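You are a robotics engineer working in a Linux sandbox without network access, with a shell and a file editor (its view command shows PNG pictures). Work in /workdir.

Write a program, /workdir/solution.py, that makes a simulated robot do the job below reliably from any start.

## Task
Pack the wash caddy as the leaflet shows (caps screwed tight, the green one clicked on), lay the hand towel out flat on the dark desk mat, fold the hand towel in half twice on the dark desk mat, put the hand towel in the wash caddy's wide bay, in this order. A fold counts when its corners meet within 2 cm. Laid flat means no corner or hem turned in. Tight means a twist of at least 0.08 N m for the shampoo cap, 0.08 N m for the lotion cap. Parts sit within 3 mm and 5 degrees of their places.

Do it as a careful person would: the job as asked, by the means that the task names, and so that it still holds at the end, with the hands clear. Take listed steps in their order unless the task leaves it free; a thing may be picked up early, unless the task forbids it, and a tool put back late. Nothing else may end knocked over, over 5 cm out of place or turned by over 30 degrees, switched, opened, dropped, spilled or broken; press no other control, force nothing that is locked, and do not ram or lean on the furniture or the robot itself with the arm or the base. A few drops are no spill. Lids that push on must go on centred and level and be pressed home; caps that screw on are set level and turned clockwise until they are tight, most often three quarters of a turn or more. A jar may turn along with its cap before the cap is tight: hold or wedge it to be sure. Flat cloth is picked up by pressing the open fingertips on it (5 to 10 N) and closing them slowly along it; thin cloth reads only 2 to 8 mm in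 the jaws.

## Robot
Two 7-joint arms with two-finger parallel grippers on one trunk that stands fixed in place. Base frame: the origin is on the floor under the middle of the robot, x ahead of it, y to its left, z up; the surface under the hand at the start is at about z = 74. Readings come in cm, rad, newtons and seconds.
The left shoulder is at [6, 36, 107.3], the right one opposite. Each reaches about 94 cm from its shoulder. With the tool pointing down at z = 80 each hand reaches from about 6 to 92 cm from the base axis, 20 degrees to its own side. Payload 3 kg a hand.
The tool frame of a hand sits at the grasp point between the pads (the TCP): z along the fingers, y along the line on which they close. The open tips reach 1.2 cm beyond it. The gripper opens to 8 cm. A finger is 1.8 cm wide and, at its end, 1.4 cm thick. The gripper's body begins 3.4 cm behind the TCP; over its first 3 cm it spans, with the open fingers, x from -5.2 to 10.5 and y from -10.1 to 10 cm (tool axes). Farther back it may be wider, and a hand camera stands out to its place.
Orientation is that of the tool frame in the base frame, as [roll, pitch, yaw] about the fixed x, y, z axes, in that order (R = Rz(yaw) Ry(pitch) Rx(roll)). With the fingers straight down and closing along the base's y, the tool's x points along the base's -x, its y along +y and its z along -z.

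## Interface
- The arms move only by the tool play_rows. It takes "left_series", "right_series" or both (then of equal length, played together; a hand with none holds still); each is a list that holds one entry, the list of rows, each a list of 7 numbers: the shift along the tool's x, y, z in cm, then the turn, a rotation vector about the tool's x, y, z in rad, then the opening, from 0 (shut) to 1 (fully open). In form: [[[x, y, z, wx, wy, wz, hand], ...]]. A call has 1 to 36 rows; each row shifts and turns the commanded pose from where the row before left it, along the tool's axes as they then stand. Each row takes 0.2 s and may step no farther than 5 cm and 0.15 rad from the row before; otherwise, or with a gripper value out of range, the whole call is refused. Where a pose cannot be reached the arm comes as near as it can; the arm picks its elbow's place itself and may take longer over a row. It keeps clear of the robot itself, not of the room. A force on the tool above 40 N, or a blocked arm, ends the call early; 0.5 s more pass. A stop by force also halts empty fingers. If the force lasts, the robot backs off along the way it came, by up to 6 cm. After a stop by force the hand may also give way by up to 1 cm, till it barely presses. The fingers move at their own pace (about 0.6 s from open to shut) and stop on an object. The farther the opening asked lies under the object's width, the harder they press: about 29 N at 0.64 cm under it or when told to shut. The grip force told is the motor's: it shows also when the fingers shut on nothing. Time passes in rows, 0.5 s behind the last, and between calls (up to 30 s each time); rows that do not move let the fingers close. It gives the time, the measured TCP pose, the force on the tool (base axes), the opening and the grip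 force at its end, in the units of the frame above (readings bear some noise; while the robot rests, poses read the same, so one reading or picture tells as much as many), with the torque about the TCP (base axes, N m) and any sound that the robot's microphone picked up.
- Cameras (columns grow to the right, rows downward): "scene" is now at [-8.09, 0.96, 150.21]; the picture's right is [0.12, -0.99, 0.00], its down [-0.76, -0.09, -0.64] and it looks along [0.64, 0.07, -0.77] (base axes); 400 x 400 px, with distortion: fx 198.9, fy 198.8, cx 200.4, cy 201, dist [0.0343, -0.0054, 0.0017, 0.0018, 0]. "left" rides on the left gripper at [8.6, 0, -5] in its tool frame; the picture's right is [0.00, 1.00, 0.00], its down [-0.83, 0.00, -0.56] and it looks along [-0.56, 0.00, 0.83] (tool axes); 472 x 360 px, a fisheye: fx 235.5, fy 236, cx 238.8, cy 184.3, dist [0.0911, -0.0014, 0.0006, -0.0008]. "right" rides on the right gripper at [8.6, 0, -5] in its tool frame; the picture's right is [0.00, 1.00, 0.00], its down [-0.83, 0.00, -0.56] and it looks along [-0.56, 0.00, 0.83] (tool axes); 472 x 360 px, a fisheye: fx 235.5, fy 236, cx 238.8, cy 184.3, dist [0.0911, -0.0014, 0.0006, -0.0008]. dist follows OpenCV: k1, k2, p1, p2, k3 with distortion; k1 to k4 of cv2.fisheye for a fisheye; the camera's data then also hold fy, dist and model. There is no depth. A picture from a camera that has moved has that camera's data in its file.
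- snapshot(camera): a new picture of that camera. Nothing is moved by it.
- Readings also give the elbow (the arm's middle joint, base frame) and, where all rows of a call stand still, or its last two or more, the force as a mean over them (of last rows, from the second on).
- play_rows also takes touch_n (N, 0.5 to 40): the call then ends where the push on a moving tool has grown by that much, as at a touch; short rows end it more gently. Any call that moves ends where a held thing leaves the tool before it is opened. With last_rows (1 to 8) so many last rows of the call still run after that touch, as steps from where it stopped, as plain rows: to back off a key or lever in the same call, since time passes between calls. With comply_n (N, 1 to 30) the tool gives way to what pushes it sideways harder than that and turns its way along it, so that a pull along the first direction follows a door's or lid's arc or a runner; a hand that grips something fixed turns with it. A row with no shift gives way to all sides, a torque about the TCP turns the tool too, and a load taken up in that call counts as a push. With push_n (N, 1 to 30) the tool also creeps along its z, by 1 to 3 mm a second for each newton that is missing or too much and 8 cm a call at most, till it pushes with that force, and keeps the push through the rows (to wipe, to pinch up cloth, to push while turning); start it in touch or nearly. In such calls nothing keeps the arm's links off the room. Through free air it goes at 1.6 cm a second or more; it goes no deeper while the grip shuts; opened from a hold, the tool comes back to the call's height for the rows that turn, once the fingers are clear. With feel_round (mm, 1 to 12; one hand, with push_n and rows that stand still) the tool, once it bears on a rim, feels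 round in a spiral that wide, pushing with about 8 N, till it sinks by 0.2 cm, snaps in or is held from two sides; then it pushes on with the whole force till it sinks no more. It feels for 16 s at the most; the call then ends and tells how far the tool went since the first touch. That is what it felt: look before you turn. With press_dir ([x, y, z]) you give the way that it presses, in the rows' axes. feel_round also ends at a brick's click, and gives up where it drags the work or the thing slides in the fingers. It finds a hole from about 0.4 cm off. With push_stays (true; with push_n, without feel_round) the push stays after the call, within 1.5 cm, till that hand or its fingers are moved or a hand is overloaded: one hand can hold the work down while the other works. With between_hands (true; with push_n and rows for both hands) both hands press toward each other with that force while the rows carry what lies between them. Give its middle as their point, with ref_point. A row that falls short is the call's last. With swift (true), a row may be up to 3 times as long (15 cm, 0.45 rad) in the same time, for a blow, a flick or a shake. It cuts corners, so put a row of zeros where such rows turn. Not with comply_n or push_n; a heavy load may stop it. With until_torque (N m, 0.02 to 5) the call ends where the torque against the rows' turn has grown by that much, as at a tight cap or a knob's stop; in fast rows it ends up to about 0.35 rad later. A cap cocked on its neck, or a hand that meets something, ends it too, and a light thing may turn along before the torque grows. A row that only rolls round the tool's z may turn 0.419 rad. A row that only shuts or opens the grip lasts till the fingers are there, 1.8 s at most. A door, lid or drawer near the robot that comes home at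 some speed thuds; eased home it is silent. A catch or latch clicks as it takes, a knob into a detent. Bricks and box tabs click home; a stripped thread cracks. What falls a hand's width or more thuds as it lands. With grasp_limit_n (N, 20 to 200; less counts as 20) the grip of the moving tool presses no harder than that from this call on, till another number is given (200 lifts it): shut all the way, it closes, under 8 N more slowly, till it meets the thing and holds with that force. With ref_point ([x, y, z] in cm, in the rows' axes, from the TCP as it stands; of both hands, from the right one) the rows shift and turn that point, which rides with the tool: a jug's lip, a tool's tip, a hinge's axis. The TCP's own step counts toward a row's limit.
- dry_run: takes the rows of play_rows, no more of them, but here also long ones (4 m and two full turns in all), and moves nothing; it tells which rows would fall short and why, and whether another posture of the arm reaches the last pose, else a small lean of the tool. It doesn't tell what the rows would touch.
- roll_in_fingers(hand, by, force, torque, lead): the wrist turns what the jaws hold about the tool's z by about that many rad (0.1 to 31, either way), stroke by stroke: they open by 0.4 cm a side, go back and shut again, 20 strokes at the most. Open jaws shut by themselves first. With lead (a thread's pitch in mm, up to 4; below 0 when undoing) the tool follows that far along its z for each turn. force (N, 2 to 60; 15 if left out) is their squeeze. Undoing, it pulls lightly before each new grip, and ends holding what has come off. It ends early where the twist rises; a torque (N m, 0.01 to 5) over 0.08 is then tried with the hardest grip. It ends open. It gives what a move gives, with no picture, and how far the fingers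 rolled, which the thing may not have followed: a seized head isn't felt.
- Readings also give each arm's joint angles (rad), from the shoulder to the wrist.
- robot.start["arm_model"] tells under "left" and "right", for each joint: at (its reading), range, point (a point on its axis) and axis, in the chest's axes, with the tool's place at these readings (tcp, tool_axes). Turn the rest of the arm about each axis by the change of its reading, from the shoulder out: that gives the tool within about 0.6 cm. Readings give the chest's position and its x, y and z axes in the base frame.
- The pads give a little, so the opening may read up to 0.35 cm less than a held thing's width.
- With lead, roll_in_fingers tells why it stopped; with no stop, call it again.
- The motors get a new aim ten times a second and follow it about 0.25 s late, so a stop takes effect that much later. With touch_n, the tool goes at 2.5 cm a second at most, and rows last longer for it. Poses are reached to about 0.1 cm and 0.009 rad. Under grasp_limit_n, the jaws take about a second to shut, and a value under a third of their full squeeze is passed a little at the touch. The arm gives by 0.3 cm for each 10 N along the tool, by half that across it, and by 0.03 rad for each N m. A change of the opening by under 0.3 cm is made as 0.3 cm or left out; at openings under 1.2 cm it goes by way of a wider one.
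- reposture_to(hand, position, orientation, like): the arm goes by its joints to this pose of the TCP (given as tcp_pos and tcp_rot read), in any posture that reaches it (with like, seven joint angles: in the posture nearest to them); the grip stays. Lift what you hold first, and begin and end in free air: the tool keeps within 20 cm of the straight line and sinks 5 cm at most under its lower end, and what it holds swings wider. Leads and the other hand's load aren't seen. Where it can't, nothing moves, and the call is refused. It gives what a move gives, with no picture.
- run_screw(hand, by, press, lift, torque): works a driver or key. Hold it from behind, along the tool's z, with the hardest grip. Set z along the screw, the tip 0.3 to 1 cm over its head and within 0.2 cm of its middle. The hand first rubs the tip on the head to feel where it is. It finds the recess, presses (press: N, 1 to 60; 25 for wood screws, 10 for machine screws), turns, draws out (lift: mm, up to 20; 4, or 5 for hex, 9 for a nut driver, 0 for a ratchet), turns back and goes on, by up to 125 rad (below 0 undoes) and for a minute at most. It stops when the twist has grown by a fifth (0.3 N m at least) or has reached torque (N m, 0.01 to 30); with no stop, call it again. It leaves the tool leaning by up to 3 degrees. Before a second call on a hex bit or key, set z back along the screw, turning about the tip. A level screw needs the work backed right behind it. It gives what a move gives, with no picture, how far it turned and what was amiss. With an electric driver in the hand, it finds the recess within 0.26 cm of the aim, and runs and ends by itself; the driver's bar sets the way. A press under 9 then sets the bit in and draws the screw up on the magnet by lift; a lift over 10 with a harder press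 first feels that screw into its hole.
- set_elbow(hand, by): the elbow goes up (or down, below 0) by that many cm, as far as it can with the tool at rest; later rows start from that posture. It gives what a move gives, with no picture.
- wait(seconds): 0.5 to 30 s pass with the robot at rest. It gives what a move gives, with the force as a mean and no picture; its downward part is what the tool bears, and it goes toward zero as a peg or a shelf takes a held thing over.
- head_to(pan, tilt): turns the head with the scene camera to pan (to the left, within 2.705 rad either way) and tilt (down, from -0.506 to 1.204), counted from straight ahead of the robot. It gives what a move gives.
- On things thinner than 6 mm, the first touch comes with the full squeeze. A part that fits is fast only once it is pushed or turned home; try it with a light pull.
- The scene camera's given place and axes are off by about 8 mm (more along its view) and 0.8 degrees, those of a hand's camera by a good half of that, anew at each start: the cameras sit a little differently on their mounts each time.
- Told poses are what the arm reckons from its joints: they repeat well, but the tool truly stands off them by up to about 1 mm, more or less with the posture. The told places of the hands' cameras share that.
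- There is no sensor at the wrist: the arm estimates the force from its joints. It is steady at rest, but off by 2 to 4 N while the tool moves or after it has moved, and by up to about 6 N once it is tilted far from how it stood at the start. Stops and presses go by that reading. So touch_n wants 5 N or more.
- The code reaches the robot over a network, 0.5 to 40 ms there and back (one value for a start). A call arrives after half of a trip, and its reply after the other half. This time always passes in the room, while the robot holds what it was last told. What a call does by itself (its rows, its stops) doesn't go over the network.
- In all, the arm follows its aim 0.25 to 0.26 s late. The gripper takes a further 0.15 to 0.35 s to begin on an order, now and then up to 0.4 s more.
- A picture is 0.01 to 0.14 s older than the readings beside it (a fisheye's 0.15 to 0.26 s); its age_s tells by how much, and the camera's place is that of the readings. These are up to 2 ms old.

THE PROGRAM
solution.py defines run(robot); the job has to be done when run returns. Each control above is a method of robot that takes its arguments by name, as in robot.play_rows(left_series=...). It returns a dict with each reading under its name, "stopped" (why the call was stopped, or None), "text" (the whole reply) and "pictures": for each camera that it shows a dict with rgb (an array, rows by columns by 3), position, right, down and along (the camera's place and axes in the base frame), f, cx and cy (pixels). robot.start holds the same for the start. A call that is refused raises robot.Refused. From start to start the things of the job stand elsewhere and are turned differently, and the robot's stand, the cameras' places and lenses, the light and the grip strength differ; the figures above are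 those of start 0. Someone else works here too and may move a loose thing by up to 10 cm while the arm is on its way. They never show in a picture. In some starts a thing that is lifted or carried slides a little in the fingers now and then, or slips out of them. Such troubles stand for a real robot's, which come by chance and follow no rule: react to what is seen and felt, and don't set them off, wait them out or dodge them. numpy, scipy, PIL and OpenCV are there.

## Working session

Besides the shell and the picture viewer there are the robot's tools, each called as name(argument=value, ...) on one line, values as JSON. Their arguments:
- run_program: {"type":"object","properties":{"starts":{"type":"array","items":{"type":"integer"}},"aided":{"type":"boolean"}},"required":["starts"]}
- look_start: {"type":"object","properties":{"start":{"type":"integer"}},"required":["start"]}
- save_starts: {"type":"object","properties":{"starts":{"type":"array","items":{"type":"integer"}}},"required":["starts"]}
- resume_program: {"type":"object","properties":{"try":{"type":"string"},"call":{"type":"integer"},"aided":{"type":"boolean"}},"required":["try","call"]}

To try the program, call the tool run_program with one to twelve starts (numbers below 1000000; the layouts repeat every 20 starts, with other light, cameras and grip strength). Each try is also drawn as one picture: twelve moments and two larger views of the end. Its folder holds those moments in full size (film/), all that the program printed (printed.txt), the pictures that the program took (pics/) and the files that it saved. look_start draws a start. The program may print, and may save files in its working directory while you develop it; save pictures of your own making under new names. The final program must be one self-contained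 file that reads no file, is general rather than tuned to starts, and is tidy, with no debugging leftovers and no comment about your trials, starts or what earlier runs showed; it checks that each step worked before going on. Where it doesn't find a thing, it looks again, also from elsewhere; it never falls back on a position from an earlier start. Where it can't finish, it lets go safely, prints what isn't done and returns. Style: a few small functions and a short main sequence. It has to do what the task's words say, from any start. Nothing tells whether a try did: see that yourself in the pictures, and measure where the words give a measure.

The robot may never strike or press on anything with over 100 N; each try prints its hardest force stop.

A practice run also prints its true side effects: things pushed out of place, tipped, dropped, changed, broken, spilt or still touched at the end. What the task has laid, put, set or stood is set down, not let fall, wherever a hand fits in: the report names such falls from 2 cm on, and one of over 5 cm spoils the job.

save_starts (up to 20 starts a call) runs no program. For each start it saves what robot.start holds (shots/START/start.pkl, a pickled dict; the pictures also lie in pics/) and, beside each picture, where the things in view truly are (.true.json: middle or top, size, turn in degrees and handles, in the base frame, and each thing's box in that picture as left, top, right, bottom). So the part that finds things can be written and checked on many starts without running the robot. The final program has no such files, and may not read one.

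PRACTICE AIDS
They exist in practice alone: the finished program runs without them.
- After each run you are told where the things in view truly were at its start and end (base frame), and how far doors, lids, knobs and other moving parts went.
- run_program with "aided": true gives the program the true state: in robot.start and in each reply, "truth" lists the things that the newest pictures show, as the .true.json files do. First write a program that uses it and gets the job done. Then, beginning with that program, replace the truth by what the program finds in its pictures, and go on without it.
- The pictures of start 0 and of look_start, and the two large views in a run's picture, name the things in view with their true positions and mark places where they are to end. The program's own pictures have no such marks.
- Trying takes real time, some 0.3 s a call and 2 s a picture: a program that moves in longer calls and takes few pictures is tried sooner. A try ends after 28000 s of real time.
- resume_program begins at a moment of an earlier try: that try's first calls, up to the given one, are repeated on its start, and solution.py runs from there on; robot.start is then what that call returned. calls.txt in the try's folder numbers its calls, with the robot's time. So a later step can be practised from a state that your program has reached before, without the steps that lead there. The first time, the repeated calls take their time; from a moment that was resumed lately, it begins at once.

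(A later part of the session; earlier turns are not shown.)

run_program(starts=[60,61,63,65,66,69,70,71,72,73,77,79], aided=true)

```text
start 60: the program ran to its end; ended at 524 s after 234 calls; force stops 0; side effects: none; picture: runs/027_start60/film.png
truly, at the start (base frame, cm): shampoo bottle middle [45.0, -27.8, 79.4], turned -90.0 degrees; lotion bottle middle [62.0, -27.8, 79.4], turned -90.0 degrees; mist bottle middle [53.5, -27.8, 80.2], turned -90.0 degrees; shampoo cap middle [53.5, -34.5, 75.4], turned -90.0 degrees; lotion cap middle [45.0, -34.5, 75.4], turned -90.0 degrees; mist cap middle [62.0, -34.5, 76.2], turned -90.0 degrees; hand towel middle [54.9, 31.5, 76.6], its own corners [[47.3, 41.1, 74.3], [59.6, 38.6, 74.3], [69.5, 27.6, 74.6], [53.3, 38.6, 76.8]], 23% lying open; dark desk mat top [58.5, 9.0, 74.0], turned -90.0 degrees; wash caddy's wide bay top [53.5, -2.4, 74.6], turned -90.0 degrees; wash caddy leaflet middle [81.2, -4.0, 87.3], turned -86.0 degrees; wash caddy middle [53.5, -7.0, 76.3], turned -90.0 degrees; bottle tray middle [53.5, -31.0, 74.6], turned -90.0 degrees
truly, at the end (base frame, cm): shampoo bottle middle [45.0, -27.8, 79.4], turned -90.0 degrees; lotion bottle middle [62.0, -27.8, 79.4], turned -90.0 degrees; mist bottle middle [53.5, -27.8, 80.2], turned -90.0 degrees; shampoo cap middle [53.5, -34.5, 75.4], turned -90.0 degrees; lotion cap middle [45.0, -34.5, 75.4], turned -90.0 degrees; mist cap middle [62.0, -34.5, 76.2], turned -90.0 degrees; hand towel middle [53.3, -2.5, 75.8], its own corners [[43.4, -9.3, 76.0], [44.4, -8.9, 77.0], [44.3, -10.5, 74.9], [44.3, -9.8, 75.6]], 26% lying open; dark desk mat top [58.5, 9.0, 74.0], turned -90.0 degrees; wash caddy's wide bay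 top [53.5, -2.4, 74.6], turned -90.0 degrees; wash caddy middle [53.5, -7.0, 76.3], turned -90.0 degrees; bottle tray middle [53.5, -31.0, 74.6], turned -90.0 degrees; wash caddy leaflet middle [81.2, -4.0, 87.3], turned -86.0 degrees
truly, parts that move: socket bar switch turns from -6 (shut) to 6 (open) degrees: -6 at the start, -6 to -6 on the way, -6 at the end

start 61: the program ran to its end; ended at 515 s after 234 calls; force stops 0; side effects: none; picture: runs/027_start61/film.png
truly, at the start (base frame, cm): shampoo bottle middle [50.0, -42.8, 79.4], turned -90.0 degrees; lotion bottle middle [67.0, -42.8, 79.4], turned -90.0 degrees; mist bottle middle [58.5, -42.8, 80.2], turned -90.0 degrees; shampoo cap middle [58.5, -49.5, 75.4], turned -90.0 degrees; lotion cap middle [50.0, -49.5, 75.4], turned -90.0 degrees; mist cap middle [67.0, -49.5, 76.2], turned -90.0 degrees; hand towel middle [59.9, 16.5, 76.6], its own corners [[52.3, 26.1, 74.3], [64.6, 23.6, 74.3], [74.5, 12.6, 74.6], [58.3, 23.6, 76.8]], 23% lying open; dark desk mat top [63.5, -6.0, 74.0], turned -90.0 degrees; wash caddy's wide bay top [58.5, -17.4, 74.6], turned -90.0 degrees; wash caddy middle [58.5, -22.0, 76.3], turned -90.0 degrees; bottle tray middle [58.5, -46.0, 74.6], turned -90.0 degrees
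truly, at the end (base frame, cm): shampoo bottle middle [50.0, -42.8, 79.4], turned -90.0 degrees; lotion bottle middle [67.0, -42.8, 79.4], turned -90.0 degrees; mist bottle middle [58.5, -42.8, 80.2], turned -90.0 degrees; shampoo cap middle [58.5, -49.5, 75.4], turned -90.0 degrees; lotion cap middle [50.0, -49.5, 75.4], turned -90.0 degrees; mist cap middle [67.0, -49.5, 76.2], turned -90.0 degrees; hand towel middle [58.6, -16.3, 75.9], its own corners [[51.7, -22.9, 76.0], [50.9, -21.6, 77.1], [48.4, -26.1, 75.0], [51.4, -24.0, 75.7]], 28% lying open; dark desk mat top [63.5, -6.0, 74.0], turned -90.0 degrees; wash caddy's wide bay top [58.5, -17.4, 74.6], turned -90.0 degrees; wash caddy middle [58.5, -22.0, 76.3], turned -90.0 degrees; bottle tray middle [58.5, -46.0, 74.6], turned -90.0 degrees; wash caddy leaflet middle [86.7, -20.3, 87.3], turned -92.0 degrees
truly, parts that move: socket bar switch turns from -6 (shut) to 6 (open) degrees: -6 at the start, -6 to -6 on the way, -6 at the end

start 63: the program ran to its end; ended at 812 s after 339 calls; force stops 0; side effects: none; picture: runs/027_start63/film.png
truly, at the start (base frame, cm): shampoo bottle middle [45.0, -47.8, 79.4], turned -90.0 degrees; lotion bottle middle [62.0, -47.8, 79.4], turned -90.0 degrees; mist bottle middle [53.5, -47.8, 80.2], turned -90.0 degrees; shampoo cap middle [53.5, -54.5, 75.4], turned -90.0 degrees; lotion cap middle [45.0, -54.5, 75.4], turned -90.0 degrees; mist cap middle [62.0, -54.5, 76.2], turned -90.0 degrees; hand towel middle [54.9, 11.5, 76.6], its own corners [[47.3, 21.1, 74.3], [59.6, 18.6, 74.3], [69.5, 7.6, 74.6], [53.3, 18.6, 76.8]], 23% lying open; dark desk mat top [58.5, -11.0, 74.0], turned -90.0 degrees; wash caddy's wide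 bay top [53.5, -22.4, 74.6], turned -90.0 degrees; wash caddy middle [53.5, -27.0, 76.3], turned -90.0 degrees; bottle tray middle [53.5, -51.0, 74.6], turned -90.0 degrees; socket bar switch middle [93.9, 14.8, 82.1], turned to -6.0 degrees (shut -6.0, open 6.0); wash caddy leaflet middle [82.9, -26.4, 87.3], turned -93.0 degrees
truly, at the end (base frame, cm): shampoo bottle middle [45.0, -47.8, 79.4], turned -90.0 degrees; lotion bottle middle [62.0, -47.8, 79.4], turned -90.0 degrees; mist bottle middle [53.5, -47.8, 80.2], turned -90.0 degrees; shampoo cap middle [53.5, -54.5, 75.4], turned -90.0 degrees; lotion cap middle [45.0, -54.5, 75.4], turned -90.0 degrees; mist cap middle [62.0, -54.5, 76.2], turned -90.0 degrees; hand towel middle [52.2, -22.6, 76.3], its own corners [[45.3, -29.8, 75.9], [44.8, -29.1, 76.9], [44.0, -30.4, 74.9], [45.9, -30.4, 75.5]], 22% lying open; dark desk mat top [58.5, -11.0, 74.0], turned -90.0 degrees; wash caddy's wide bay top [53.5, -22.4, 74.6], turned -90.0 degrees; wash caddy middle [53.5, -27.0, 76.3], turned -90.0 degrees; bottle tray middle [53.5, -51.0, 74.6], turned -90.0 degrees; wash caddy leaflet middle [82.9, -26.4, 87.3], turned -93.0 degrees
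truly, parts that move: socket bar switch turns from -6 (shut) to 6 (open) degrees: -6 at the start, -6 to -6 on the way, -6 at the end
the pinch got no cloth
the pinch got no cloth

start 65: the program ran to its end; ended at 643 s after 281 calls; force stops 0; side effects: none; picture: runs/027_start65/film.png
truly, at the start (base frame, cm): shampoo bottle middle [45.0, -32.8, 79.4], turned -90.0 degrees; lotion bottle middle [62.0, -32.8, 79.4], turned -90.0 degrees; mist bottle middle [53.5, -32.8, 80.2], turned -90.0 degrees; shampoo cap middle [53.5, -39.5, 75.4], turned -90.0 degrees; lotion cap middle [45.0, -39.5, 75.4], turned -90.0 degrees; mist cap middle [62.0, -39.5, 76.2], turned -90.0 degrees; hand towel middle [54.9, 26.5, 76.6], its own corners [[47.3, 36.1, 74.3], [59.6, 33.6, 74.3], [69.5, 22.6, 74.6], [53.3, 33.6, 76.8]], 23% lying open; dark desk mat top [58.5, 4.0, 74.0], turned -90.0 degrees; wash caddy's wide bay top [53.5, -7.4, 74.6], turned -90.0 degrees; wash caddy leaflet middle [81.5, -9.9, 87.3], turned -86.0 degrees; wash caddy middle [53.5, -12.0, 76.3], turned -90.0 degrees; bottle tray middle [53.5, -36.0, 74.6], turned -90.0 degrees
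truly, at the end (base frame, cm): shampoo bottle middle [45.0, -32.8, 79.4], turned -90.0 degrees; lotion bottle middle [62.0, -32.8, 79.4], turned -90.0 degrees; mist bottle middle [53.5, -32.8, 80.2], turned -90.0 degrees; shampoo cap middle [53.5, -39.5, 75.4], turned -90.0 degrees; lotion cap middle [45.0, -39.5, 75.4], turned -90.0 degrees; mist cap middle [62.0, -39.5, 76.2], turned -90.0 degrees; hand towel middle [53.9, -6.7, 76.7], its own corners [[47.5, -14.7, 76.2], [46.5, -12.8, 75.8], [47.3, -13.6, 75.4], [47.2, -13.3, 74.9]], 19% lying open; dark desk mat top [58.5, 4.0, 74.0], turned -90.0 degrees; wash caddy's wide bay top [53.5, -7.4, 74.6], turned -90.0 degrees; wash caddy middle [53.5, -12.0, 76.3], turned -90.0 degrees; bottle tray middle [53.5, -36.0, 74.6], turned -90.0 degrees; wash caddy leaflet middle [81.5, -9.9, 87.3], turned -86.0 degrees
truly, parts that move: socket bar switch turns from -6 (shut) to 6 (open) degrees: -6 at the start, -6 to -6 on the way, -6 at the end

start 66: the program ran to its end; ended at 525 s after 237 calls; force stops 1, the hardest at 40 N; side effects: none; picture: runs/027_start66/film.png
truly, at the start (base frame, cm): shampoo bottle middle [35.0, -47.8, 79.4], turned -90.0 degrees; lotion bottle middle [52.0, -47.8, 79.4], turned -90.0 degrees; mist bottle middle [43.5, -47.8, 80.2], turned -90.0 degrees; shampoo cap middle [43.5, -54.5, 75.4], turned -90.0 degrees; lotion cap middle [35.0, -54.5, 75.4], turned -90.0 degrees; mist cap middle [52.0, -54.5, 76.2], turned -90.0 degrees; hand towel middle [44.9, 11.5, 76.6], its own corners [[37.3, 21.1, 74.3], [49.6, 18.6, 74.3], [59.5, 7.6, 74.6], [43.3, 18.6, 76.8]], 23% lying open; dark desk mat top [48.5, -11.0, 74.0], turned -90.0 degrees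; wash caddy's wide bay top [43.5, -22.4, 74.6], turned -90.0 degrees; bottle tray middle [43.5, -51.0, 74.6], turned -90.0 degrees; wash caddy middle [43.5, -27.0, 76.3], turned -90.0 degrees; wash caddy leaflet middle [71.5, -25.4, 87.3], turned -92.0 degrees; socket bar switch middle [83.9, 14.8, 82.1], turned to -6.0 degrees (shut -6.0, open 6.0)
truly, at the end (base frame, cm): shampoo bottle middle [35.0, -47.8, 79.4], turned -90.0 degrees; lotion bottle middle [52.0, -47.8, 79.4], turned -90.0 degrees; mist bottle middle [43.5, -47.8, 80.2], turned -90.0 degrees; shampoo cap middle [43.5, -54.5, 75.4], turned -90.0 degrees; lotion cap middle [35.0, -54.5, 75.4], turned -90.0 degrees; mist cap middle [52.0, -54.5, 76.2], turned -90.0 degrees; hand towel middle [42.5, -22.0, 76.4], its own corners [[35.6, -29.6, 75.4], [36.9, -29.1, 77.1], [32.7, -28.6, 75.1], [37.1, -30.9, 75.1]], 22% lying open; dark desk mat top [48.5, -11.0, 74.0], turned -90.0 degrees; wash caddy's wide bay top [43.5, -22.4, 74.6], turned -90.0 degrees; wash caddy middle [43.5, -27.0, 76.3], turned -90.0 degrees; bottle tray middle [43.5, -51.0, 74.6], turned -90.0 degrees; wash caddy leaflet middle [71.5, -25.4, 87.3], turned -92.0 degrees
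truly, parts that move: socket bar switch turns from -6 (shut) to 6 (open) degrees: -6 at the start, -6 to -6 on the way, -6 at the end

start 69: the program ran to its end; ended at 539 s after 236 calls; force stops 0; side effects: none; picture: runs/027_start69/film.png
truly, at the start (base frame, cm): shampoo bottle middle [35.0, -32.8, 79.4], turned -90.0 degrees; lotion bottle middle [52.0, -32.8, 79.4], turned -90.0 degrees; mist bottle middle [43.5, -32.8, 80.2], turned -90.0 degrees; shampoo cap middle [43.5, -39.5, 75.4], turned -90.0 degrees; lotion cap middle [35.0, -39.5, 75.4], turned -90.0 degrees; mist cap middle [52.0, -39.5, 76.2], turned -90.0 degrees; hand towel middle [44.9, 26.5, 76.6], its own corners [[37.3, 36.1, 74.3], [49.6, 33.6, 74.3], [59.5, 22.6, 74.6], [43.3, 33.6, 76.8]], 23% lying open; dark desk mat top [48.5, 4.0, 74.0], turned -90.0 degrees; wash caddy's wide bay top [43.5, -7.4, 74.6], turned -90.0 degrees; socket bar switch middle [83.9, 29.8, 82.1], turned to -6.0 degrees (shut -6.0, open 6.0); wash caddy leaflet middle [70.5, -13.0, 87.3], turned -90.0 degrees; wash caddy middle [43.5, -12.0, 76.3], turned -90.0 degrees; bottle tray middle [43.5, -36.0, 74.6], turned -90.0 degrees
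truly, at the end (base frame, cm): shampoo bottle middle [35.0, -32.8, 79.4], turned -90.0 degrees; lotion bottle middle [52.0, -32.8, 79.4], turned -90.0 degrees; mist bottle middle [43.5, -32.8, 80.2], turned -90.0 degrees; shampoo cap middle [43.5, -39.5, 75.4], turned -90.0 degrees; lotion cap middle [35.0, -39.5, 75.4], turned -90.0 degrees; mist cap middle [52.0, -39.5, 76.2], turned -90.0 degrees; hand towel middle [43.1, -7.4, 75.8], its own corners [[33.5, -14.7, 76.0], [35.1, -14.5, 77.0], [34.2, -15.0, 74.9], [34.1, -14.7, 75.5]], 26% lying open; dark desk mat top [48.5, 4.0, 74.0], turned -90.0 degrees; wash caddy's wide bay top [43.5, -7.4, 74.6], turned -90.0 degrees; wash caddy middle [43.5, -12.0, 76.3], turned -90.0 degrees; bottle tray middle [43.5, -36.0, 74.6], turned -90.0 degrees; wash caddy leaflet middle [70.5, -13.0, 87.3], turned -90.0 degrees
truly, parts that move: socket bar switch turns from -6 (shut) to 6 (open) degrees: -6 at the start, -6 to -6 on the way, -6 at the end

start 70: the program ran to its end; ended at 642 s after 281 calls; force stops 0; side effects: none; picture: runs/027_start70/film.png
truly, at the start (base frame, cm): shampoo bottle middle [45.0, -37.8, 79.4], turned -90.0 degrees; lotion bottle middle [62.0, -37.8, 79.4], turned -90.0 degrees; mist bottle middle [53.5, -37.8, 80.2], turned -90.0 degrees; shampoo cap middle [53.5, -44.5, 75.4], turned -90.0 degrees; lotion cap middle [45.0, -44.5, 75.4], turned -90.0 degrees; mist cap middle [62.0, -44.5, 76.2], turned -90.0 degrees; hand towel middle [54.9, 21.5, 76.6], its own corners [[47.3, 31.1, 74.3], [59.6, 28.6, 74.3], [69.5, 17.6, 74.6], [53.3, 28.6, 76.8]], 23% lying open; dark desk mat top [58.5, -1.0, 74.0], turned -90.0 degrees; wash caddy's wide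 bay top [53.5, -12.4, 74.6], turned -90.0 degrees; bottle tray middle [53.5, -41.0, 74.6], turned -90.0 degrees; wash caddy middle [53.5, -17.0, 76.3], turned -90.0 degrees; wash caddy leaflet middle [82.9, -13.6, 87.3], turned -82.0 degrees
truly, at the end (base frame, cm): shampoo bottle middle [45.0, -37.8, 79.4], turned -90.0 degrees; lotion bottle middle [62.0, -37.8, 79.4], turned -90.0 degrees; mist bottle middle [53.5, -37.8, 80.2], turned -90.0 degrees; shampoo cap middle [53.5, -44.5, 75.4], turned -90.0 degrees; lotion cap middle [45.0, -44.5, 75.4], turned -90.0 degrees; mist cap middle [62.0, -44.5, 76.2], turned -90.0 degrees; hand towel middle [55.7, -12.4, 76.4], its own corners [[42.3, -19.0, 74.9], [49.5, -18.3, 75.5], [49.8, -20.2, 75.8], [51.9, -20.3, 76.2]], 25% lying open; dark desk mat top [58.5, -1.0, 74.0], turned -90.0 degrees; wash caddy's wide bay top [53.6, -12.4, 74.6], turned -90.0 degrees; wash caddy middle [53.6, -17.0, 76.3], turned -90.0 degrees; bottle tray middle [53.5, -41.0, 74.6], turned -90.0 degrees; wash caddy leaflet middle [82.9, -13.6, 87.3], turned -82.0 degrees
truly, parts that move: socket bar switch turns from -6 (shut) to 6 (open) degrees: -6 at the start, -6 to -6 on the way, -6 at the end

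start 71: the program ran to its end; ended at 519 s after 235 calls; force stops 0; side effects: none; picture: runs/027_start71/film.png
truly, at the start (base frame, cm): shampoo bottle middle [40.0, -37.8, 79.4], turned -90.0 degrees; lotion bottle middle [57.0, -37.8, 79.4], turned -90.0 degrees; mist bottle middle [48.5, -37.8, 80.2], turned -90.0 degrees; shampoo cap middle [48.5, -44.5, 75.4], turned -90.0 degrees; lotion cap middle [40.0, -44.5, 75.4], turned -90.0 degrees; mist cap middle [57.0, -44.5, 76.2], turned -90.0 degrees; hand towel middle [49.9, 21.5, 76.6], its own corners [[42.3, 31.1, 74.3], [54.6, 28.6, 74.3], [64.5, 17.6, 74.6], [48.3, 28.6, 76.8]], 23% lying open; dark desk mat top [53.5, -1.0, 74.0], turned -90.0 degrees; wash caddy's wide bay top [48.5, -12.4, 74.6], turned -90.0 degrees; wash caddy middle [48.5, -17.0, 76.3], turned -90.0 degrees; bottle tray middle [48.5, -41.0, 74.6], turned -90.0 degrees; wash caddy leaflet middle [77.7, -14.3, 87.3], turned -93.0 degrees; socket bar switch middle [88.9, 24.8, 82.1], turned to -6.0 degrees (shut -6.0, open 6.0)
truly, at the end (base frame, cm): shampoo bottle middle [40.0, -37.8, 79.4], turned -90.0 degrees; lotion bottle middle [57.0, -37.8, 79.4], turned -90.0 degrees; mist bottle middle [48.5, -37.8, 80.2], turned -90.0 degrees; shampoo cap middle [48.5, -44.5, 75.4], turned -90.0 degrees; lotion cap middle [40.0, -44.5, 75.4], turned -90.0 degrees; mist cap middle [57.0, -44.5, 76.2], turned -90.0 degrees; hand towel middle [48.1, -11.7, 76.0], its own corners [[39.6, -18.5, 75.8], [39.6, -18.3, 77.1], [36.7, -17.8, 75.0], [40.2, -18.4, 75.2]], 26% lying open; dark desk mat top [53.5, -1.0, 74.0], turned -90.0 degrees; wash caddy's wide bay top [48.5, -12.4, 74.6], turned -90.0 degrees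; wash caddy middle [48.5, -17.0, 76.3], turned -90.0 degrees; bottle tray middle [48.5, -41.0, 74.6], turned -90.0 degrees; wash caddy leaflet middle [77.7, -14.3, 87.3], turned -93.0 degrees
truly, parts that move: socket bar switch turns from -6 (shut) to 6 (open) degrees: -6 at the start, -6 to -6 on the way, -6 at the end

start 72: the program ran to its end; ended at 511 s after 235 calls; force stops 1, the hardest at 40 N; side effects: none; picture: runs/027_start72/film.png
truly, at the start (base frame, cm): shampoo bottle middle [40.0, -37.8, 79.4], turned -90.0 degrees; lotion bottle middle [57.0, -37.8, 79.4], turned -90.0 degrees; mist bottle middle [48.5, -37.8, 80.2], turned -90.0 degrees; shampoo cap middle [48.5, -44.5, 75.4], turned -90.0 degrees; lotion cap middle [40.0, -44.5, 75.4], turned -90.0 degrees; mist cap middle [57.0, -44.5, 76.2], turned -90.0 degrees; hand towel middle [49.9, 21.5, 76.6], its own corners [[42.3, 31.1, 74.3], [54.6, 28.6, 74.3], [64.5, 17.6, 74.6], [48.3, 28.6, 76.8]], 23% lying open; dark desk mat top [53.5, -1.0, 74.0], turned -90.0 degrees; wash caddy's wide bay top [48.5, -12.4, 74.6], turned -90.0 degrees; wash caddy middle [48.5, -17.0, 76.3], turned -90.0 degrees; bottle tray middle [48.5, -41.0, 74.6], turned -90.0 degrees; wash caddy leaflet middle [77.9, -14.7, 87.3], turned -93.0 degrees; socket bar switch middle [88.9, 24.8, 82.1], turned to -6.0 degrees (shut -6.0, open 6.0)
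truly, at the end (base frame, cm): shampoo bottle middle [40.0, -37.8, 79.4], turned -90.0 degrees; lotion bottle middle [57.0, -37.8, 79.4], turned -90.0 degrees; mist bottle middle [48.5, -37.8, 80.2], turned -90.0 degrees; shampoo cap middle [48.5, -44.5, 75.4], turned -90.0 degrees; lotion cap middle [40.0, -44.5, 75.4], turned -90.0 degrees; mist cap middle [57.0, -44.5, 76.2], turned -90.0 degrees; hand towel middle [48.0, -12.9, 76.0], its own corners [[42.4, -21.6, 76.0], [43.4, -20.8, 76.8], [35.7, -20.2, 75.1], [42.0, -20.8, 75.4]], 26% lying open; dark desk mat top [53.5, -1.0, 74.0], turned -90.0 degrees; wash caddy's wide bay top [48.5, -12.4, 74.6], turned -90.0 degrees; wash caddy middle [48.5, -17.0, 76.3], turned -90.0 degrees; bottle tray middle [48.5, -41.0, 74.6], turned -90.0 degrees; wash caddy leaflet middle [77.9, -14.7, 87.3], turned -93.0 degrees
truly, parts that move: socket bar switch turns from -6 (shut) to 6 (open) degrees: -6 at the start, -6 to -6 on the way, -6 at the end

start 73: the program ran to its end; ended at 533 s after 236 calls; force stops 0; side effects: none; picture: runs/027_start73/film.png
truly, at the start (base frame, cm): shampoo bottle middle [35.0, -37.8, 79.4], turned -90.0 degrees; lotion bottle middle [52.0, -37.8, 79.4], turned -90.0 degrees; mist bottle middle [43.5, -37.8, 80.2], turned -90.0 degrees; shampoo cap middle [43.5, -44.5, 75.4], turned -90.0 degrees; lotion cap middle [35.0, -44.5, 75.4], turned -90.0 degrees; mist cap middle [52.0, -44.5, 76.2], turned -90.0 degrees; hand towel middle [44.9, 21.5, 76.6], its own corners [[37.3, 31.1, 74.3], [49.6, 28.6, 74.3], [59.5, 17.6, 74.6], [43.3, 28.6, 76.8]], 23% lying open; dark desk mat top [48.5, -1.0, 74.0], turned -90.0 degrees; wash caddy's wide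 bay top [43.5, -12.4, 74.6], turned -90.0 degrees; wash caddy middle [43.5, -17.0, 76.3], turned -90.0 degrees; bottle tray middle [43.5, -41.0, 74.6], turned -90.0 degrees; socket bar switch middle [83.9, 24.8, 82.1], turned to -6.0 degrees (shut -6.0, open 6.0); wash caddy leaflet middle [71.8, -15.1, 87.3], turned -84.0 degrees
truly, at the end (base frame, cm): shampoo bottle middle [35.0, -37.8, 79.4], turned -90.0 degrees; lotion bottle middle [52.0, -37.8, 79.4], turned -90.0 degrees; mist bottle middle [43.5, -37.8, 80.2], turned -90.0 degrees; shampoo cap middle [43.5, -44.5, 75.4], turned -90.0 degrees; lotion cap middle [35.0, -44.5, 75.4], turned -90.0 degrees; mist cap middle [52.0, -44.5, 76.2], turned -90.0 degrees; hand towel middle [42.3, -12.1, 76.3], its own corners [[34.4, -19.7, 75.9], [34.9, -19.3, 77.0], [35.2, -20.8, 74.9], [35.4, -20.2, 75.5]], 22% lying open; dark desk mat top [48.5, -1.0, 74.0], turned -90.0 degrees; wash caddy's wide bay top [43.5, -12.4, 74.6], turned -90.0 degrees; wash caddy middle [43.5, -17.0, 76.3], turned -90.0 degrees; bottle tray middle [43.5, -41.0, 74.6], turned -90.0 degrees; wash caddy leaflet middle [71.8, -15.1, 87.3], turned -84.0 degrees
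truly, parts that move: socket bar switch turns from -6 (shut) to 6 (open) degrees: -6 at the start, -6 to -6 on the way, -6 at the end

start 77: the program ran to its end; ended at 572 s after 254 calls; force stops 1, the hardest at 40 N; side effects: none; picture: runs/027_start77/film.png
truly, at the start (base frame, cm): shampoo bottle middle [45.0, -37.8, 79.4], turned -90.0 degrees; lotion bottle middle [62.0, -37.8, 79.4], turned -90.0 degrees; mist bottle middle [53.5, -37.8, 80.2], turned -90.0 degrees; shampoo cap middle [53.5, -44.5, 75.4], turned -90.0 degrees; lotion cap middle [45.0, -44.5, 75.4], turned -90.0 degrees; mist cap middle [62.0, -44.5, 76.2], turned -90.0 degrees; hand towel middle [54.9, 21.5, 76.6], its own corners [[47.3, 31.1, 74.3], [59.6, 28.6, 74.3], [69.5, 17.6, 74.6], [53.3, 28.6, 76.8]], 23% lying open; dark desk mat top [58.5, -1.0, 74.0], turned -90.0 degrees; wash caddy's wide bay top [53.5, -12.4, 74.6], turned -90.0 degrees; wash caddy middle [53.5, -17.0, 76.3], turned -90.0 degrees; wash caddy leaflet middle [80.3, -14.6, 87.3], turned -91.0 degrees; bottle tray middle [53.5, -41.0, 74.6], turned -90.0 degrees; socket bar switch middle [93.9, 24.8, 82.1], turned to -6.0 degrees (shut -6.0, open 6.0)
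truly, at the end (base frame, cm): shampoo bottle middle [45.0, -37.8, 79.4], turned -90.0 degrees; lotion bottle middle [62.0, -37.8, 79.4], turned -90.0 degrees; mist bottle middle [53.5, -37.8, 80.2], turned -90.0 degrees; shampoo cap middle [53.5, -44.5, 75.4], turned -90.0 degrees; lotion cap middle [45.0, -44.5, 75.4], turned -90.0 degrees; mist cap middle [62.0, -44.5, 76.2], turned -90.0 degrees; hand towel middle [54.7, -11.8, 76.1], its own corners [[46.6, -17.5, 76.7], [46.7, -16.7, 76.1], [44.8, -18.6, 75.6], [43.0, -17.9, 74.9]], 27% lying open; dark desk mat top [58.5, -1.0, 74.0], turned -90.0 degrees; wash caddy's wide bay top [53.7, -12.4, 74.6], turned -90.0 degrees; wash caddy middle [53.7, -17.0, 76.3], turned -90.0 degrees; bottle tray middle [53.5, -41.0, 74.6], turned -90.0 degrees; wash caddy leaflet middle [80.3, -14.6, 87.3], turned -91.0 degrees
truly, parts that move: socket bar switch turns from -6 (shut) to 6 (open) degrees: -6 at the start, -6 to -6 on the way, -6 at the end

start 79: the program ran to its end; ended at 512 s after 233 calls; force stops 0; side effects: none; picture: runs/027_start79/film.png
truly, at the start (base frame, cm): shampoo bottle middle [50.0, -47.8, 79.4], turned -90.0 degrees; lotion bottle middle [67.0, -47.8, 79.4], turned -90.0 degrees; mist bottle middle [58.5, -47.8, 80.2], turned -90.0 degrees; shampoo cap middle [58.5, -54.5, 75.4], turned -90.0 degrees; lotion cap middle [50.0, -54.5, 75.4], turned -90.0 degrees; mist cap middle [67.0, -54.5, 76.2], turned -90.0 degrees; hand towel middle [59.9, 11.5, 76.6], its own corners [[52.3, 21.1, 74.3], [64.6, 18.6, 74.3], [74.5, 7.6, 74.6], [58.3, 18.6, 76.8]], 23% lying open; dark desk mat top [63.5, -11.0, 74.0], turned -90.0 degrees; wash caddy's wide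 bay top [58.5, -22.4, 74.6], turned -90.0 degrees; wash caddy middle [58.5, -27.0, 76.3], turned -90.0 degrees; bottle tray middle [58.5, -51.0, 74.6], turned -90.0 degrees; wash caddy leaflet middle [87.0, -24.2, 87.3], turned -83.0 degrees
truly, at the end (base frame, cm): shampoo bottle middle [50.0, -47.8, 79.4], turned -90.0 degrees; lotion bottle middle [67.0, -47.8, 79.4], turned -90.0 degrees; mist bottle middle [58.5, -47.8, 80.2], turned -90.0 degrees; shampoo cap middle [58.5, -54.5, 75.4], turned -90.0 degrees; lotion cap middle [50.0, -54.5, 75.4], turned -90.0 degrees; mist cap middle [67.0, -54.5, 76.2], turned -90.0 degrees; hand towel middle [59.8, -22.9, 76.5], its own corners [[54.8, -31.7, 75.8], [53.9, -30.3, 77.0], [50.4, -31.2, 75.2], [55.7, -31.7, 75.2]], 22% lying open; dark desk mat top [63.5, -11.0, 74.0], turned -90.0 degrees; wash caddy's wide bay top [58.5, -22.4, 74.6], turned -90.0 degrees; wash caddy middle [58.5, -27.0, 76.3], turned -90.0 degrees; bottle tray middle [58.5, -51.0, 74.6], turned -90.0 degrees; wash caddy leaflet middle [87.0, -24.2, 87.3], turned -83.0 degrees
truly, parts that move: socket bar switch turns from -6 (shut) to 6 (open) degrees: -6 at the start, -6 to -6 on the way, -6 at the end
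```

```bash
cd /workdir; cat dev/dbg.py; cat xl.py; grep -v '^\(play\|snap\|[0-9 ]*\.\)' runs/027_start60/log.txt | grep -E '^ *(VAR|PINCH|G3|H3|REL3|TOP|MOVE|FOLDED|CLOTH|TROUBLE|SNAG)' | cut -c1-260 | tail -45
```

```text
import time as _time, json as _json
_LOG = []
def log(*a):
    s = ' '.join(str(np.round(x, 2).tolist()) if isinstance(x, (np.ndarray, float, np.floating)) else str(x) for x in a)
    with open('log.txt', 'a') as f: f.write(s + '\n')
_LAY = LAYOUTS
def layout(robot):
    return int(np.argmin([np.abs(np.array(l) - robot.start['left_tcp_pos']).sum() for l in _LAY]))
class Spy:
    def __init__(s, r): s._r = r; s.start = r.start; s.Refused = r.Refused; s.n = 0; s.t0 = _time.time(); s.truth = {t['name']: t for t in r.start.get('truth', [])}
    def __getattr__(s, name):
        def f(**kw):
            r = getattr(s._r, name)(**kw); s.n += 1
            if name == "snapshot":
                s.truth.update({t['name']: t for t in r.get('truth', [])}); log(f'  #{s.n} snap', kw['camera']); return r
            hs = [h for h in ('left', 'right') if h + '_series' in kw or kw.get('hand') == h]
            o = {k: (np.round(v, 2).tolist() if not isinstance(v, str) else v) for k, v in kw.items() if not k.endswith('series') and k != 'hand'}
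            if 't' not in r: log(f'  #{s.n}', name, r['text']); return r
            known = tuple(['t:', 'left_', 'right_', 'chest', 'head', 'left joints', 'right joints'])
            extra = [l for l in r['text'].split('\n') if not l.startswith(known)]
            log(f'  #{s.n} t={r["t"]} r={_time.time()-s.t0:.0f}', '' if name == 'play_rows' else name, o or '', *[f'{h[0]}:p{r[h+"_tcp_pos"]} F{r[h+"_ft_force"]} g{r[h+"_finger_gap"]} q{np.round(r[h+"_joint angles"],1).tolist()}' for h in hs], *[e[:300] for e in extra])
            return r
        return f
NAMES={('bottle','pink'):'shampoo bottle',('bottle','green'):'mist bottle',('bottle','blue'):'lotion bottle',('cap','pink'):'shampoo cap',('cap','green'):'mist cap',('cap','blue'):'lotion cap'}
def spy_kit(hand, kit):
    T = hand.rig.robot.truth; out = {}
    for k, v in kit.items():
        n = 'wash caddy' if k == 'caddy' else NAMES[k]
        t = np.zeros(2) if n not in T else np.array(T[n]['centre'][:2]) + ([0, -9.75] if k == 'caddy' else 0)
        out[k if k == 'caddy' else k[0][0] + k[1][0]] = np.r_[v[:2] - t, v[2:3 if k[0] == 'cap' else 4]].round(2).tolist()
    log('KIT', out, hand.mount.round(3).tolist())
def spy(hand, what, thing, p):
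    T = hand.rig.robot.truth
    if T:
        hand.rig.robot.snapshot(camera=hand.name); log('SPY', what, thing, p, T[NAMES[thing]]['centre'], T[NAMES['bottle', thing[1]]]['centre'])
def draw(v,T,c,r=34,px=0.25):
    g=grid(c,r,px); im=np.stack([np.nan_to_num(v.at(v.rgb[...,k],level(g,74.3))) for k in (2,1,0)],-1); im=np.uint8(np.clip(im[::-1,::-1],0,255)).copy()
    P=lambda p:(int(len(g)-1-(p[1]-g[0,0,1])/px),int(len(g)-1-(p[0]-g[0,0,0])/px))
    if T is None: return im
    im[T.at(T.lines,g)[::-1,::-1]>0.06]=(255,0,0)
    for t in T.tips: cv2.circle(im,P(t.point),4,(0,255,0) if t.square else (0,0,255),1); cv2.line(im,P(t.point),P(t.point+3*t.inward),(255,255,255),1)
    for a,b in combinations(T.tips,2):
        d=norm(a.point-b.point)
        if 34<d<44.5 and T.edge_between(a.point,b.point)>0.45: cv2.putText(im,f'{d:.0f}/{T.edge_between(a.point,b.point):.2f}',P((a.point+b.point)/2+[0,8]),0,.4,(255,255,0),1)
    cv2.putText(im,f'{T.spread:.2f} {T.size().round(1)} c{T.creases(1.0):.1f} {T.creases(2.2):.1f}',(4,len(g)-6),0,.45,(255,255,255),1)
    return im
_NT = [0]
def spy_towel(rig, view, towel, desk):
    _NT[0] += 1
    c = desk.caddy + [0, 30.5] if towel.middle[1] > desk.caddy[1] else towel.middle
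    cv2.imwrite(f'top{_NT[0]:02d}.png', draw(view, towel, c))
    t = rig.robot.truth.get('hand towel', {})
    log('LEAF', rig.robot.truth.get('wash caddy leaflet', {}).get('centre'), rig.robot.truth.get('wash caddy', {}).get('centre'))
    log('TOP', _NT[0], round(towel.spread, 2), [(x.point.round(1).tolist(), int(x.square)) for x in towel.tips], t.get('own_corners'), t.get('lies_open'))
def spy_cloth(tag, *hands):
    for h in hands:
        if h.rig.robot.truth: h.rig.robot.snapshot(camera=h.name)
    log(tag, [h.pose.round(2).tolist() for h in hands], hands[0].rig.robot.truth.get('hand towel', {}).get('own_corners'))
# change of the corners (rel. D; lateral, along) for each trial lay: xl.py RUN
import sys,glob,re,numpy as np,ast
def f(v): return '('+','.join(f'{x:4.1f}' for x in v)+')'
def M(C): return max(np.linalg.norm(a[:2]-b[:2]) for a in C for b in C)
al={}
for d in sorted(glob.glob(f'/workdir/runs/{sys.argv[1]}_start*'),key=lambda d:int(d.split('start')[1])):
    L=open(d+'/log.txt').read().split('\n'); Pm=ast.literal_eval(L[0][2:]); out=[]
    for l in L:
        if l.startswith('TOP'):
            m=re.search(r'(\[\[[-\d., \[\]]*\]\]) ([\d.]+)$',l)
            if m: last=np.array(ast.literal_eval(m.group(1)))
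        if re.match(r'(G1|G3|X\w) ',l):
            tag,rest=l.split(' ',1); a,b=rest.split(']] [['); H=np.array(ast.literal_eval(a+']]')); C=np.array(ast.literal_eval('[['+b))
            if tag=='G1': c=last[:,:2]-last[:,:2].mean(0); o=np.argsort(np.arctan2(c[:,1],c[:,0]))[[1,0,3,2]]; continue
            y=H[0][3]; R=np.array([[np.cos(y),np.sin(y)],[-np.sin(y),np.cos(y)]]); rel=lambda C:(C[o][:,:2]-H[0][:2])@R.T
            if tag=='G3': pre=rel(last); out.append(f'lat3={Pm["lat3"]} d3={Pm["d3"]} pre '+''.join(f(x) for x in pre[1:]-pre[0])); continue
            ch=rel(C)-pre; e=np.r_[ch.mean(0),(ch[1:]-ch[0]).ravel(),M(ch),M(rel(C))]
            al.setdefault((tag,Pm['lat3'],Pm['d3']),[]).append(e); al.setdefault((tag,-9,0),[]).append(e)
            out.append(f'{tag[1]}{M(rel(C)):.1f}'+(''.join(f(x) for x in ch[1:]-ch[0]) if '-v' in sys.argv else ''))
    print(d.split('_')[-1][5:],' '.join(out))
for k in sorted(al,key=lambda k:(k[1:],k[0])):
    e=np.array(al[k]); print(k,len(e),'all'+f(e[:,:2].mean(0)),'CBA',''.join(f(x) for x in np.median(e[:,2:8],0).reshape(3,2)),'sd',f(e[:,2:8].std(0)),'Mch,M',f(np.median(e[:,8:],0)))
REL3 [[57.66, 21.47, 76.79, -0.0, -0.0, 0.0]] [[63.6, 11.0, 75.5], [63.0, 11.1, 76.5], [63.9, 11.6, 74.3], [63.5, 11.4, 74.9]]
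TOP 8 0.26 [([49.0, 7.5], 1), ([63.0, 9.6], 1), ([61.5, 30.8], 1), ([47.7, 28.9], 1)] [[62.8, 10.1, 75.5], [62.3, 10.4, 76.4], [63.2, 10.7, 74.3], [62.7, 10.5, 74.9]] 0.26
FOLDED? [14.31, 22.26] 0.26 0.0
PINCH [1.96]
G3 [[57.83, 20.12, 76.96, 0.07, -0.0, 0.0]] [[63.3, 10.2, 75.5], [62.8, 10.9, 76.5], [63.6, 10.8, 74.3], [63.2, 10.6, 74.9]]
H3 [[57.6, 2.96, 100.04, 0.01, -0.0, 0.25]] [[63.0, 0.7, 89.1], [62.0, -0.6, 90.3], [62.6, 3.2, 88.0], [62.3, 2.2, 88.7]]
VAR P
REL3 [[57.58, 21.46, 76.76, -0.0, -0.0, 0.0]] [[63.3, 11.5, 75.4], [62.7, 12.3, 76.5], [63.5, 12.3, 74.3], [63.2, 12.2, 74.9]]
TOP 9 0.26 [([48.7, 9.2], 1), ([62.8, 10.6], 1), ([62.3, 31.3], 1), ([48.2, 30.5], 1)] [[62.5, 10.7, 75.4], [62.0, 11.6, 76.4], [62.9, 11.4, 74.3], [62.5, 11.4, 74.9]] 0.26
FOLDED? [14.21, 21.75] 0.26 0.0
PINCH [1.99]
G3 [[58.0, 22.41, 77.3, 0.02, 0.0, 0.0]] [[62.9, 10.7, 75.4], [62.5, 11.6, 76.4], [63.2, 11.2, 74.3], [62.9, 11.2, 74.9]]
H3 [[57.41, 3.01, 100.0, 0.0, -0.0, 0.24]] [[61.9, -0.2, 87.6], [61.0, -1.3, 88.9], [61.8, 1.5, 86.3], [61.3, 0.8, 87.1]]
VAR E
REL3 [[57.59, 22.98, 76.91, 0.0, -0.01, 0.0]] [[63.0, 11.6, 75.4], [62.7, 12.5, 76.5], [63.2, 12.4, 74.3], [62.9, 12.2, 74.9]]
TOP 10 0.25 [([48.7, 8.6], 1), ([62.6, 10.8], 1), ([61.5, 30.9], 1), ([47.7, 30.1], 1)] [[62.5, 10.9, 75.4], [62.4, 12.0, 76.4], [62.8, 11.5, 74.3], [62.4, 11.4, 74.9]] 0.25
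FOLDED? [14.18, 21.81] 0.25 0.0
PINCH [1.57]
G3 [[57.55, 24.66, 77.08, 0.05, -0.01, 0.3]] [[62.1, 9.7, 75.5], [62.0, 10.8, 76.4], [62.4, 10.3, 74.3], [62.0, 10.2, 74.9]]
H3 [[57.37, 2.94, 99.97, -0.0, -0.0, 0.24]] [[63.3, 0.7, 84.8], [63.1, -0.4, 86.5], [63.6, 2.8, 83.6], [62.8, 2.3, 84.3]]
VAR H
REL3 [[57.63, 25.5, 76.52, -0.0, -0.0, -0.0]] [[63.3, 11.6, 75.5], [63.1, 12.2, 76.5], [64.0, 12.5, 74.3], [63.3, 12.2, 74.9]]
TOP 11 0.26 [([49.1, 8.7], 1), ([63.6, 11.1], 1), ([62.0, 31.5], 1), ([47.5, 30.3], 1)] [[63.0, 11.1, 75.5], [62.9, 11.9, 76.4], [63.8, 12.0, 74.3], [63.0, 11.6, 74.9]] 0.26
FOLDED? [14.68, 21.47] 0.26 0.0
PINCH [1.96]
G3 [[58.2, 21.15, 77.51, 0.07, -0.0, 0.01]] [[63.2, 10.9, 75.5], [63.1, 12.0, 76.5], [63.9, 11.6, 74.3], [63.2, 11.3, 74.9]]
H3 [[57.51, 3.03, 99.92, 0.0, 0.0, 0.24]] [[62.1, 0.3, 88.7], [61.3, -0.9, 90.2], [62.8, 2.4, 87.8], [61.7, 1.8, 88.4]]
VAR F
REL3 [[57.61, 21.49, 76.83, -0.0, -0.0, 0.0]] [[62.9, 11.2, 75.4], [62.4, 12.3, 76.5], [63.6, 12.1, 74.3], [63.1, 12.2, 74.9]]
TOP 12 0.26 [([48.2, 9.4], 1), ([62.8, 10.5], 1), ([61.8, 31.6], 1), ([48.1, 30.6], 1)] [[62.3, 10.7, 75.4], [61.9, 11.8, 76.4], [63.1, 11.4, 74.3], [62.6, 11.5, 75.0]] 0.27
FOLDED? [14.82, 21.33] 0.26 0.0
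PINCH [1.93]
G3 [[57.83, 21.21, 77.66, 0.03, -0.0, 0.0]] [[62.8, 10.9, 75.4], [62.4, 12.2, 76.5], [63.6, 11.6, 74.3], [63.1, 11.7, 75.0]]
H3 [[57.54, 2.99, 99.99, 0.0, -0.0, 0.24]] [[62.3, -0.4, 88.8], [61.2, -1.5, 90.3], [62.8, 1.0, 87.8], [61.9, 0.5, 88.4]]
VAR R
REL3 [[57.56, 21.48, 76.81, -0.0, -0.0, -0.0]] [[62.8, 11.2, 75.4], [62.2, 12.4, 76.5], [63.5, 12.1, 74.3], [62.9, 12.1, 74.9]]
TOP 13 0.26 [([47.9, 9.7], 1), ([62.5, 10.3], 1), ([62.3, 31.1], 1), ([48.6, 30.6], 1)] [[62.0, 10.4, 75.4], [61.5, 11.6, 76.4], [62.9, 11.2, 74.3], [62.3, 11.2, 74.9]] 0.26
FOLDED? [14.68, 21.27] 0.26 0.0
PINCH [1.99]
G3 [[57.95, 20.82, 77.04, -0.02, -0.0, 0.0]] [[62.6, 10.3, 75.4], [62.1, 11.6, 76.4], [63.5, 11.0, 74.3], [62.9, 11.0, 74.9]]
H3 [[35.58, -4.52, 99.82, -1.56, 0.25, -0.0]] [[32.9, -9.3, 88.8], [31.7, -8.2, 90.3], [34.5, -9.9, 87.8], [33.8, -8.8, 88.4]]
VAR P
REL3 [[54.06, -4.41, 77.46, -1.57, -0.01, 0.0]] [[44.3, -10.0, 76.0], [45.2, -9.5, 77.1], [45.4, -11.0, 74.9], [45.3, -10.3, 75.6]]
TOP 14 0.25 [([43.3, -9.8], 1), ([63.8, -9.1], 1), ([63.2, 4.5], 1), ([43.5, 4.7], 0)] [[43.4, -9.3, 76.0], [44.4, -8.9, 77.0], [44.3, -10.5, 74.9], [44.3, -9.8, 75.6]] 0.26
FOLDED? [14.46, 20.8] 0.25 0.12
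```

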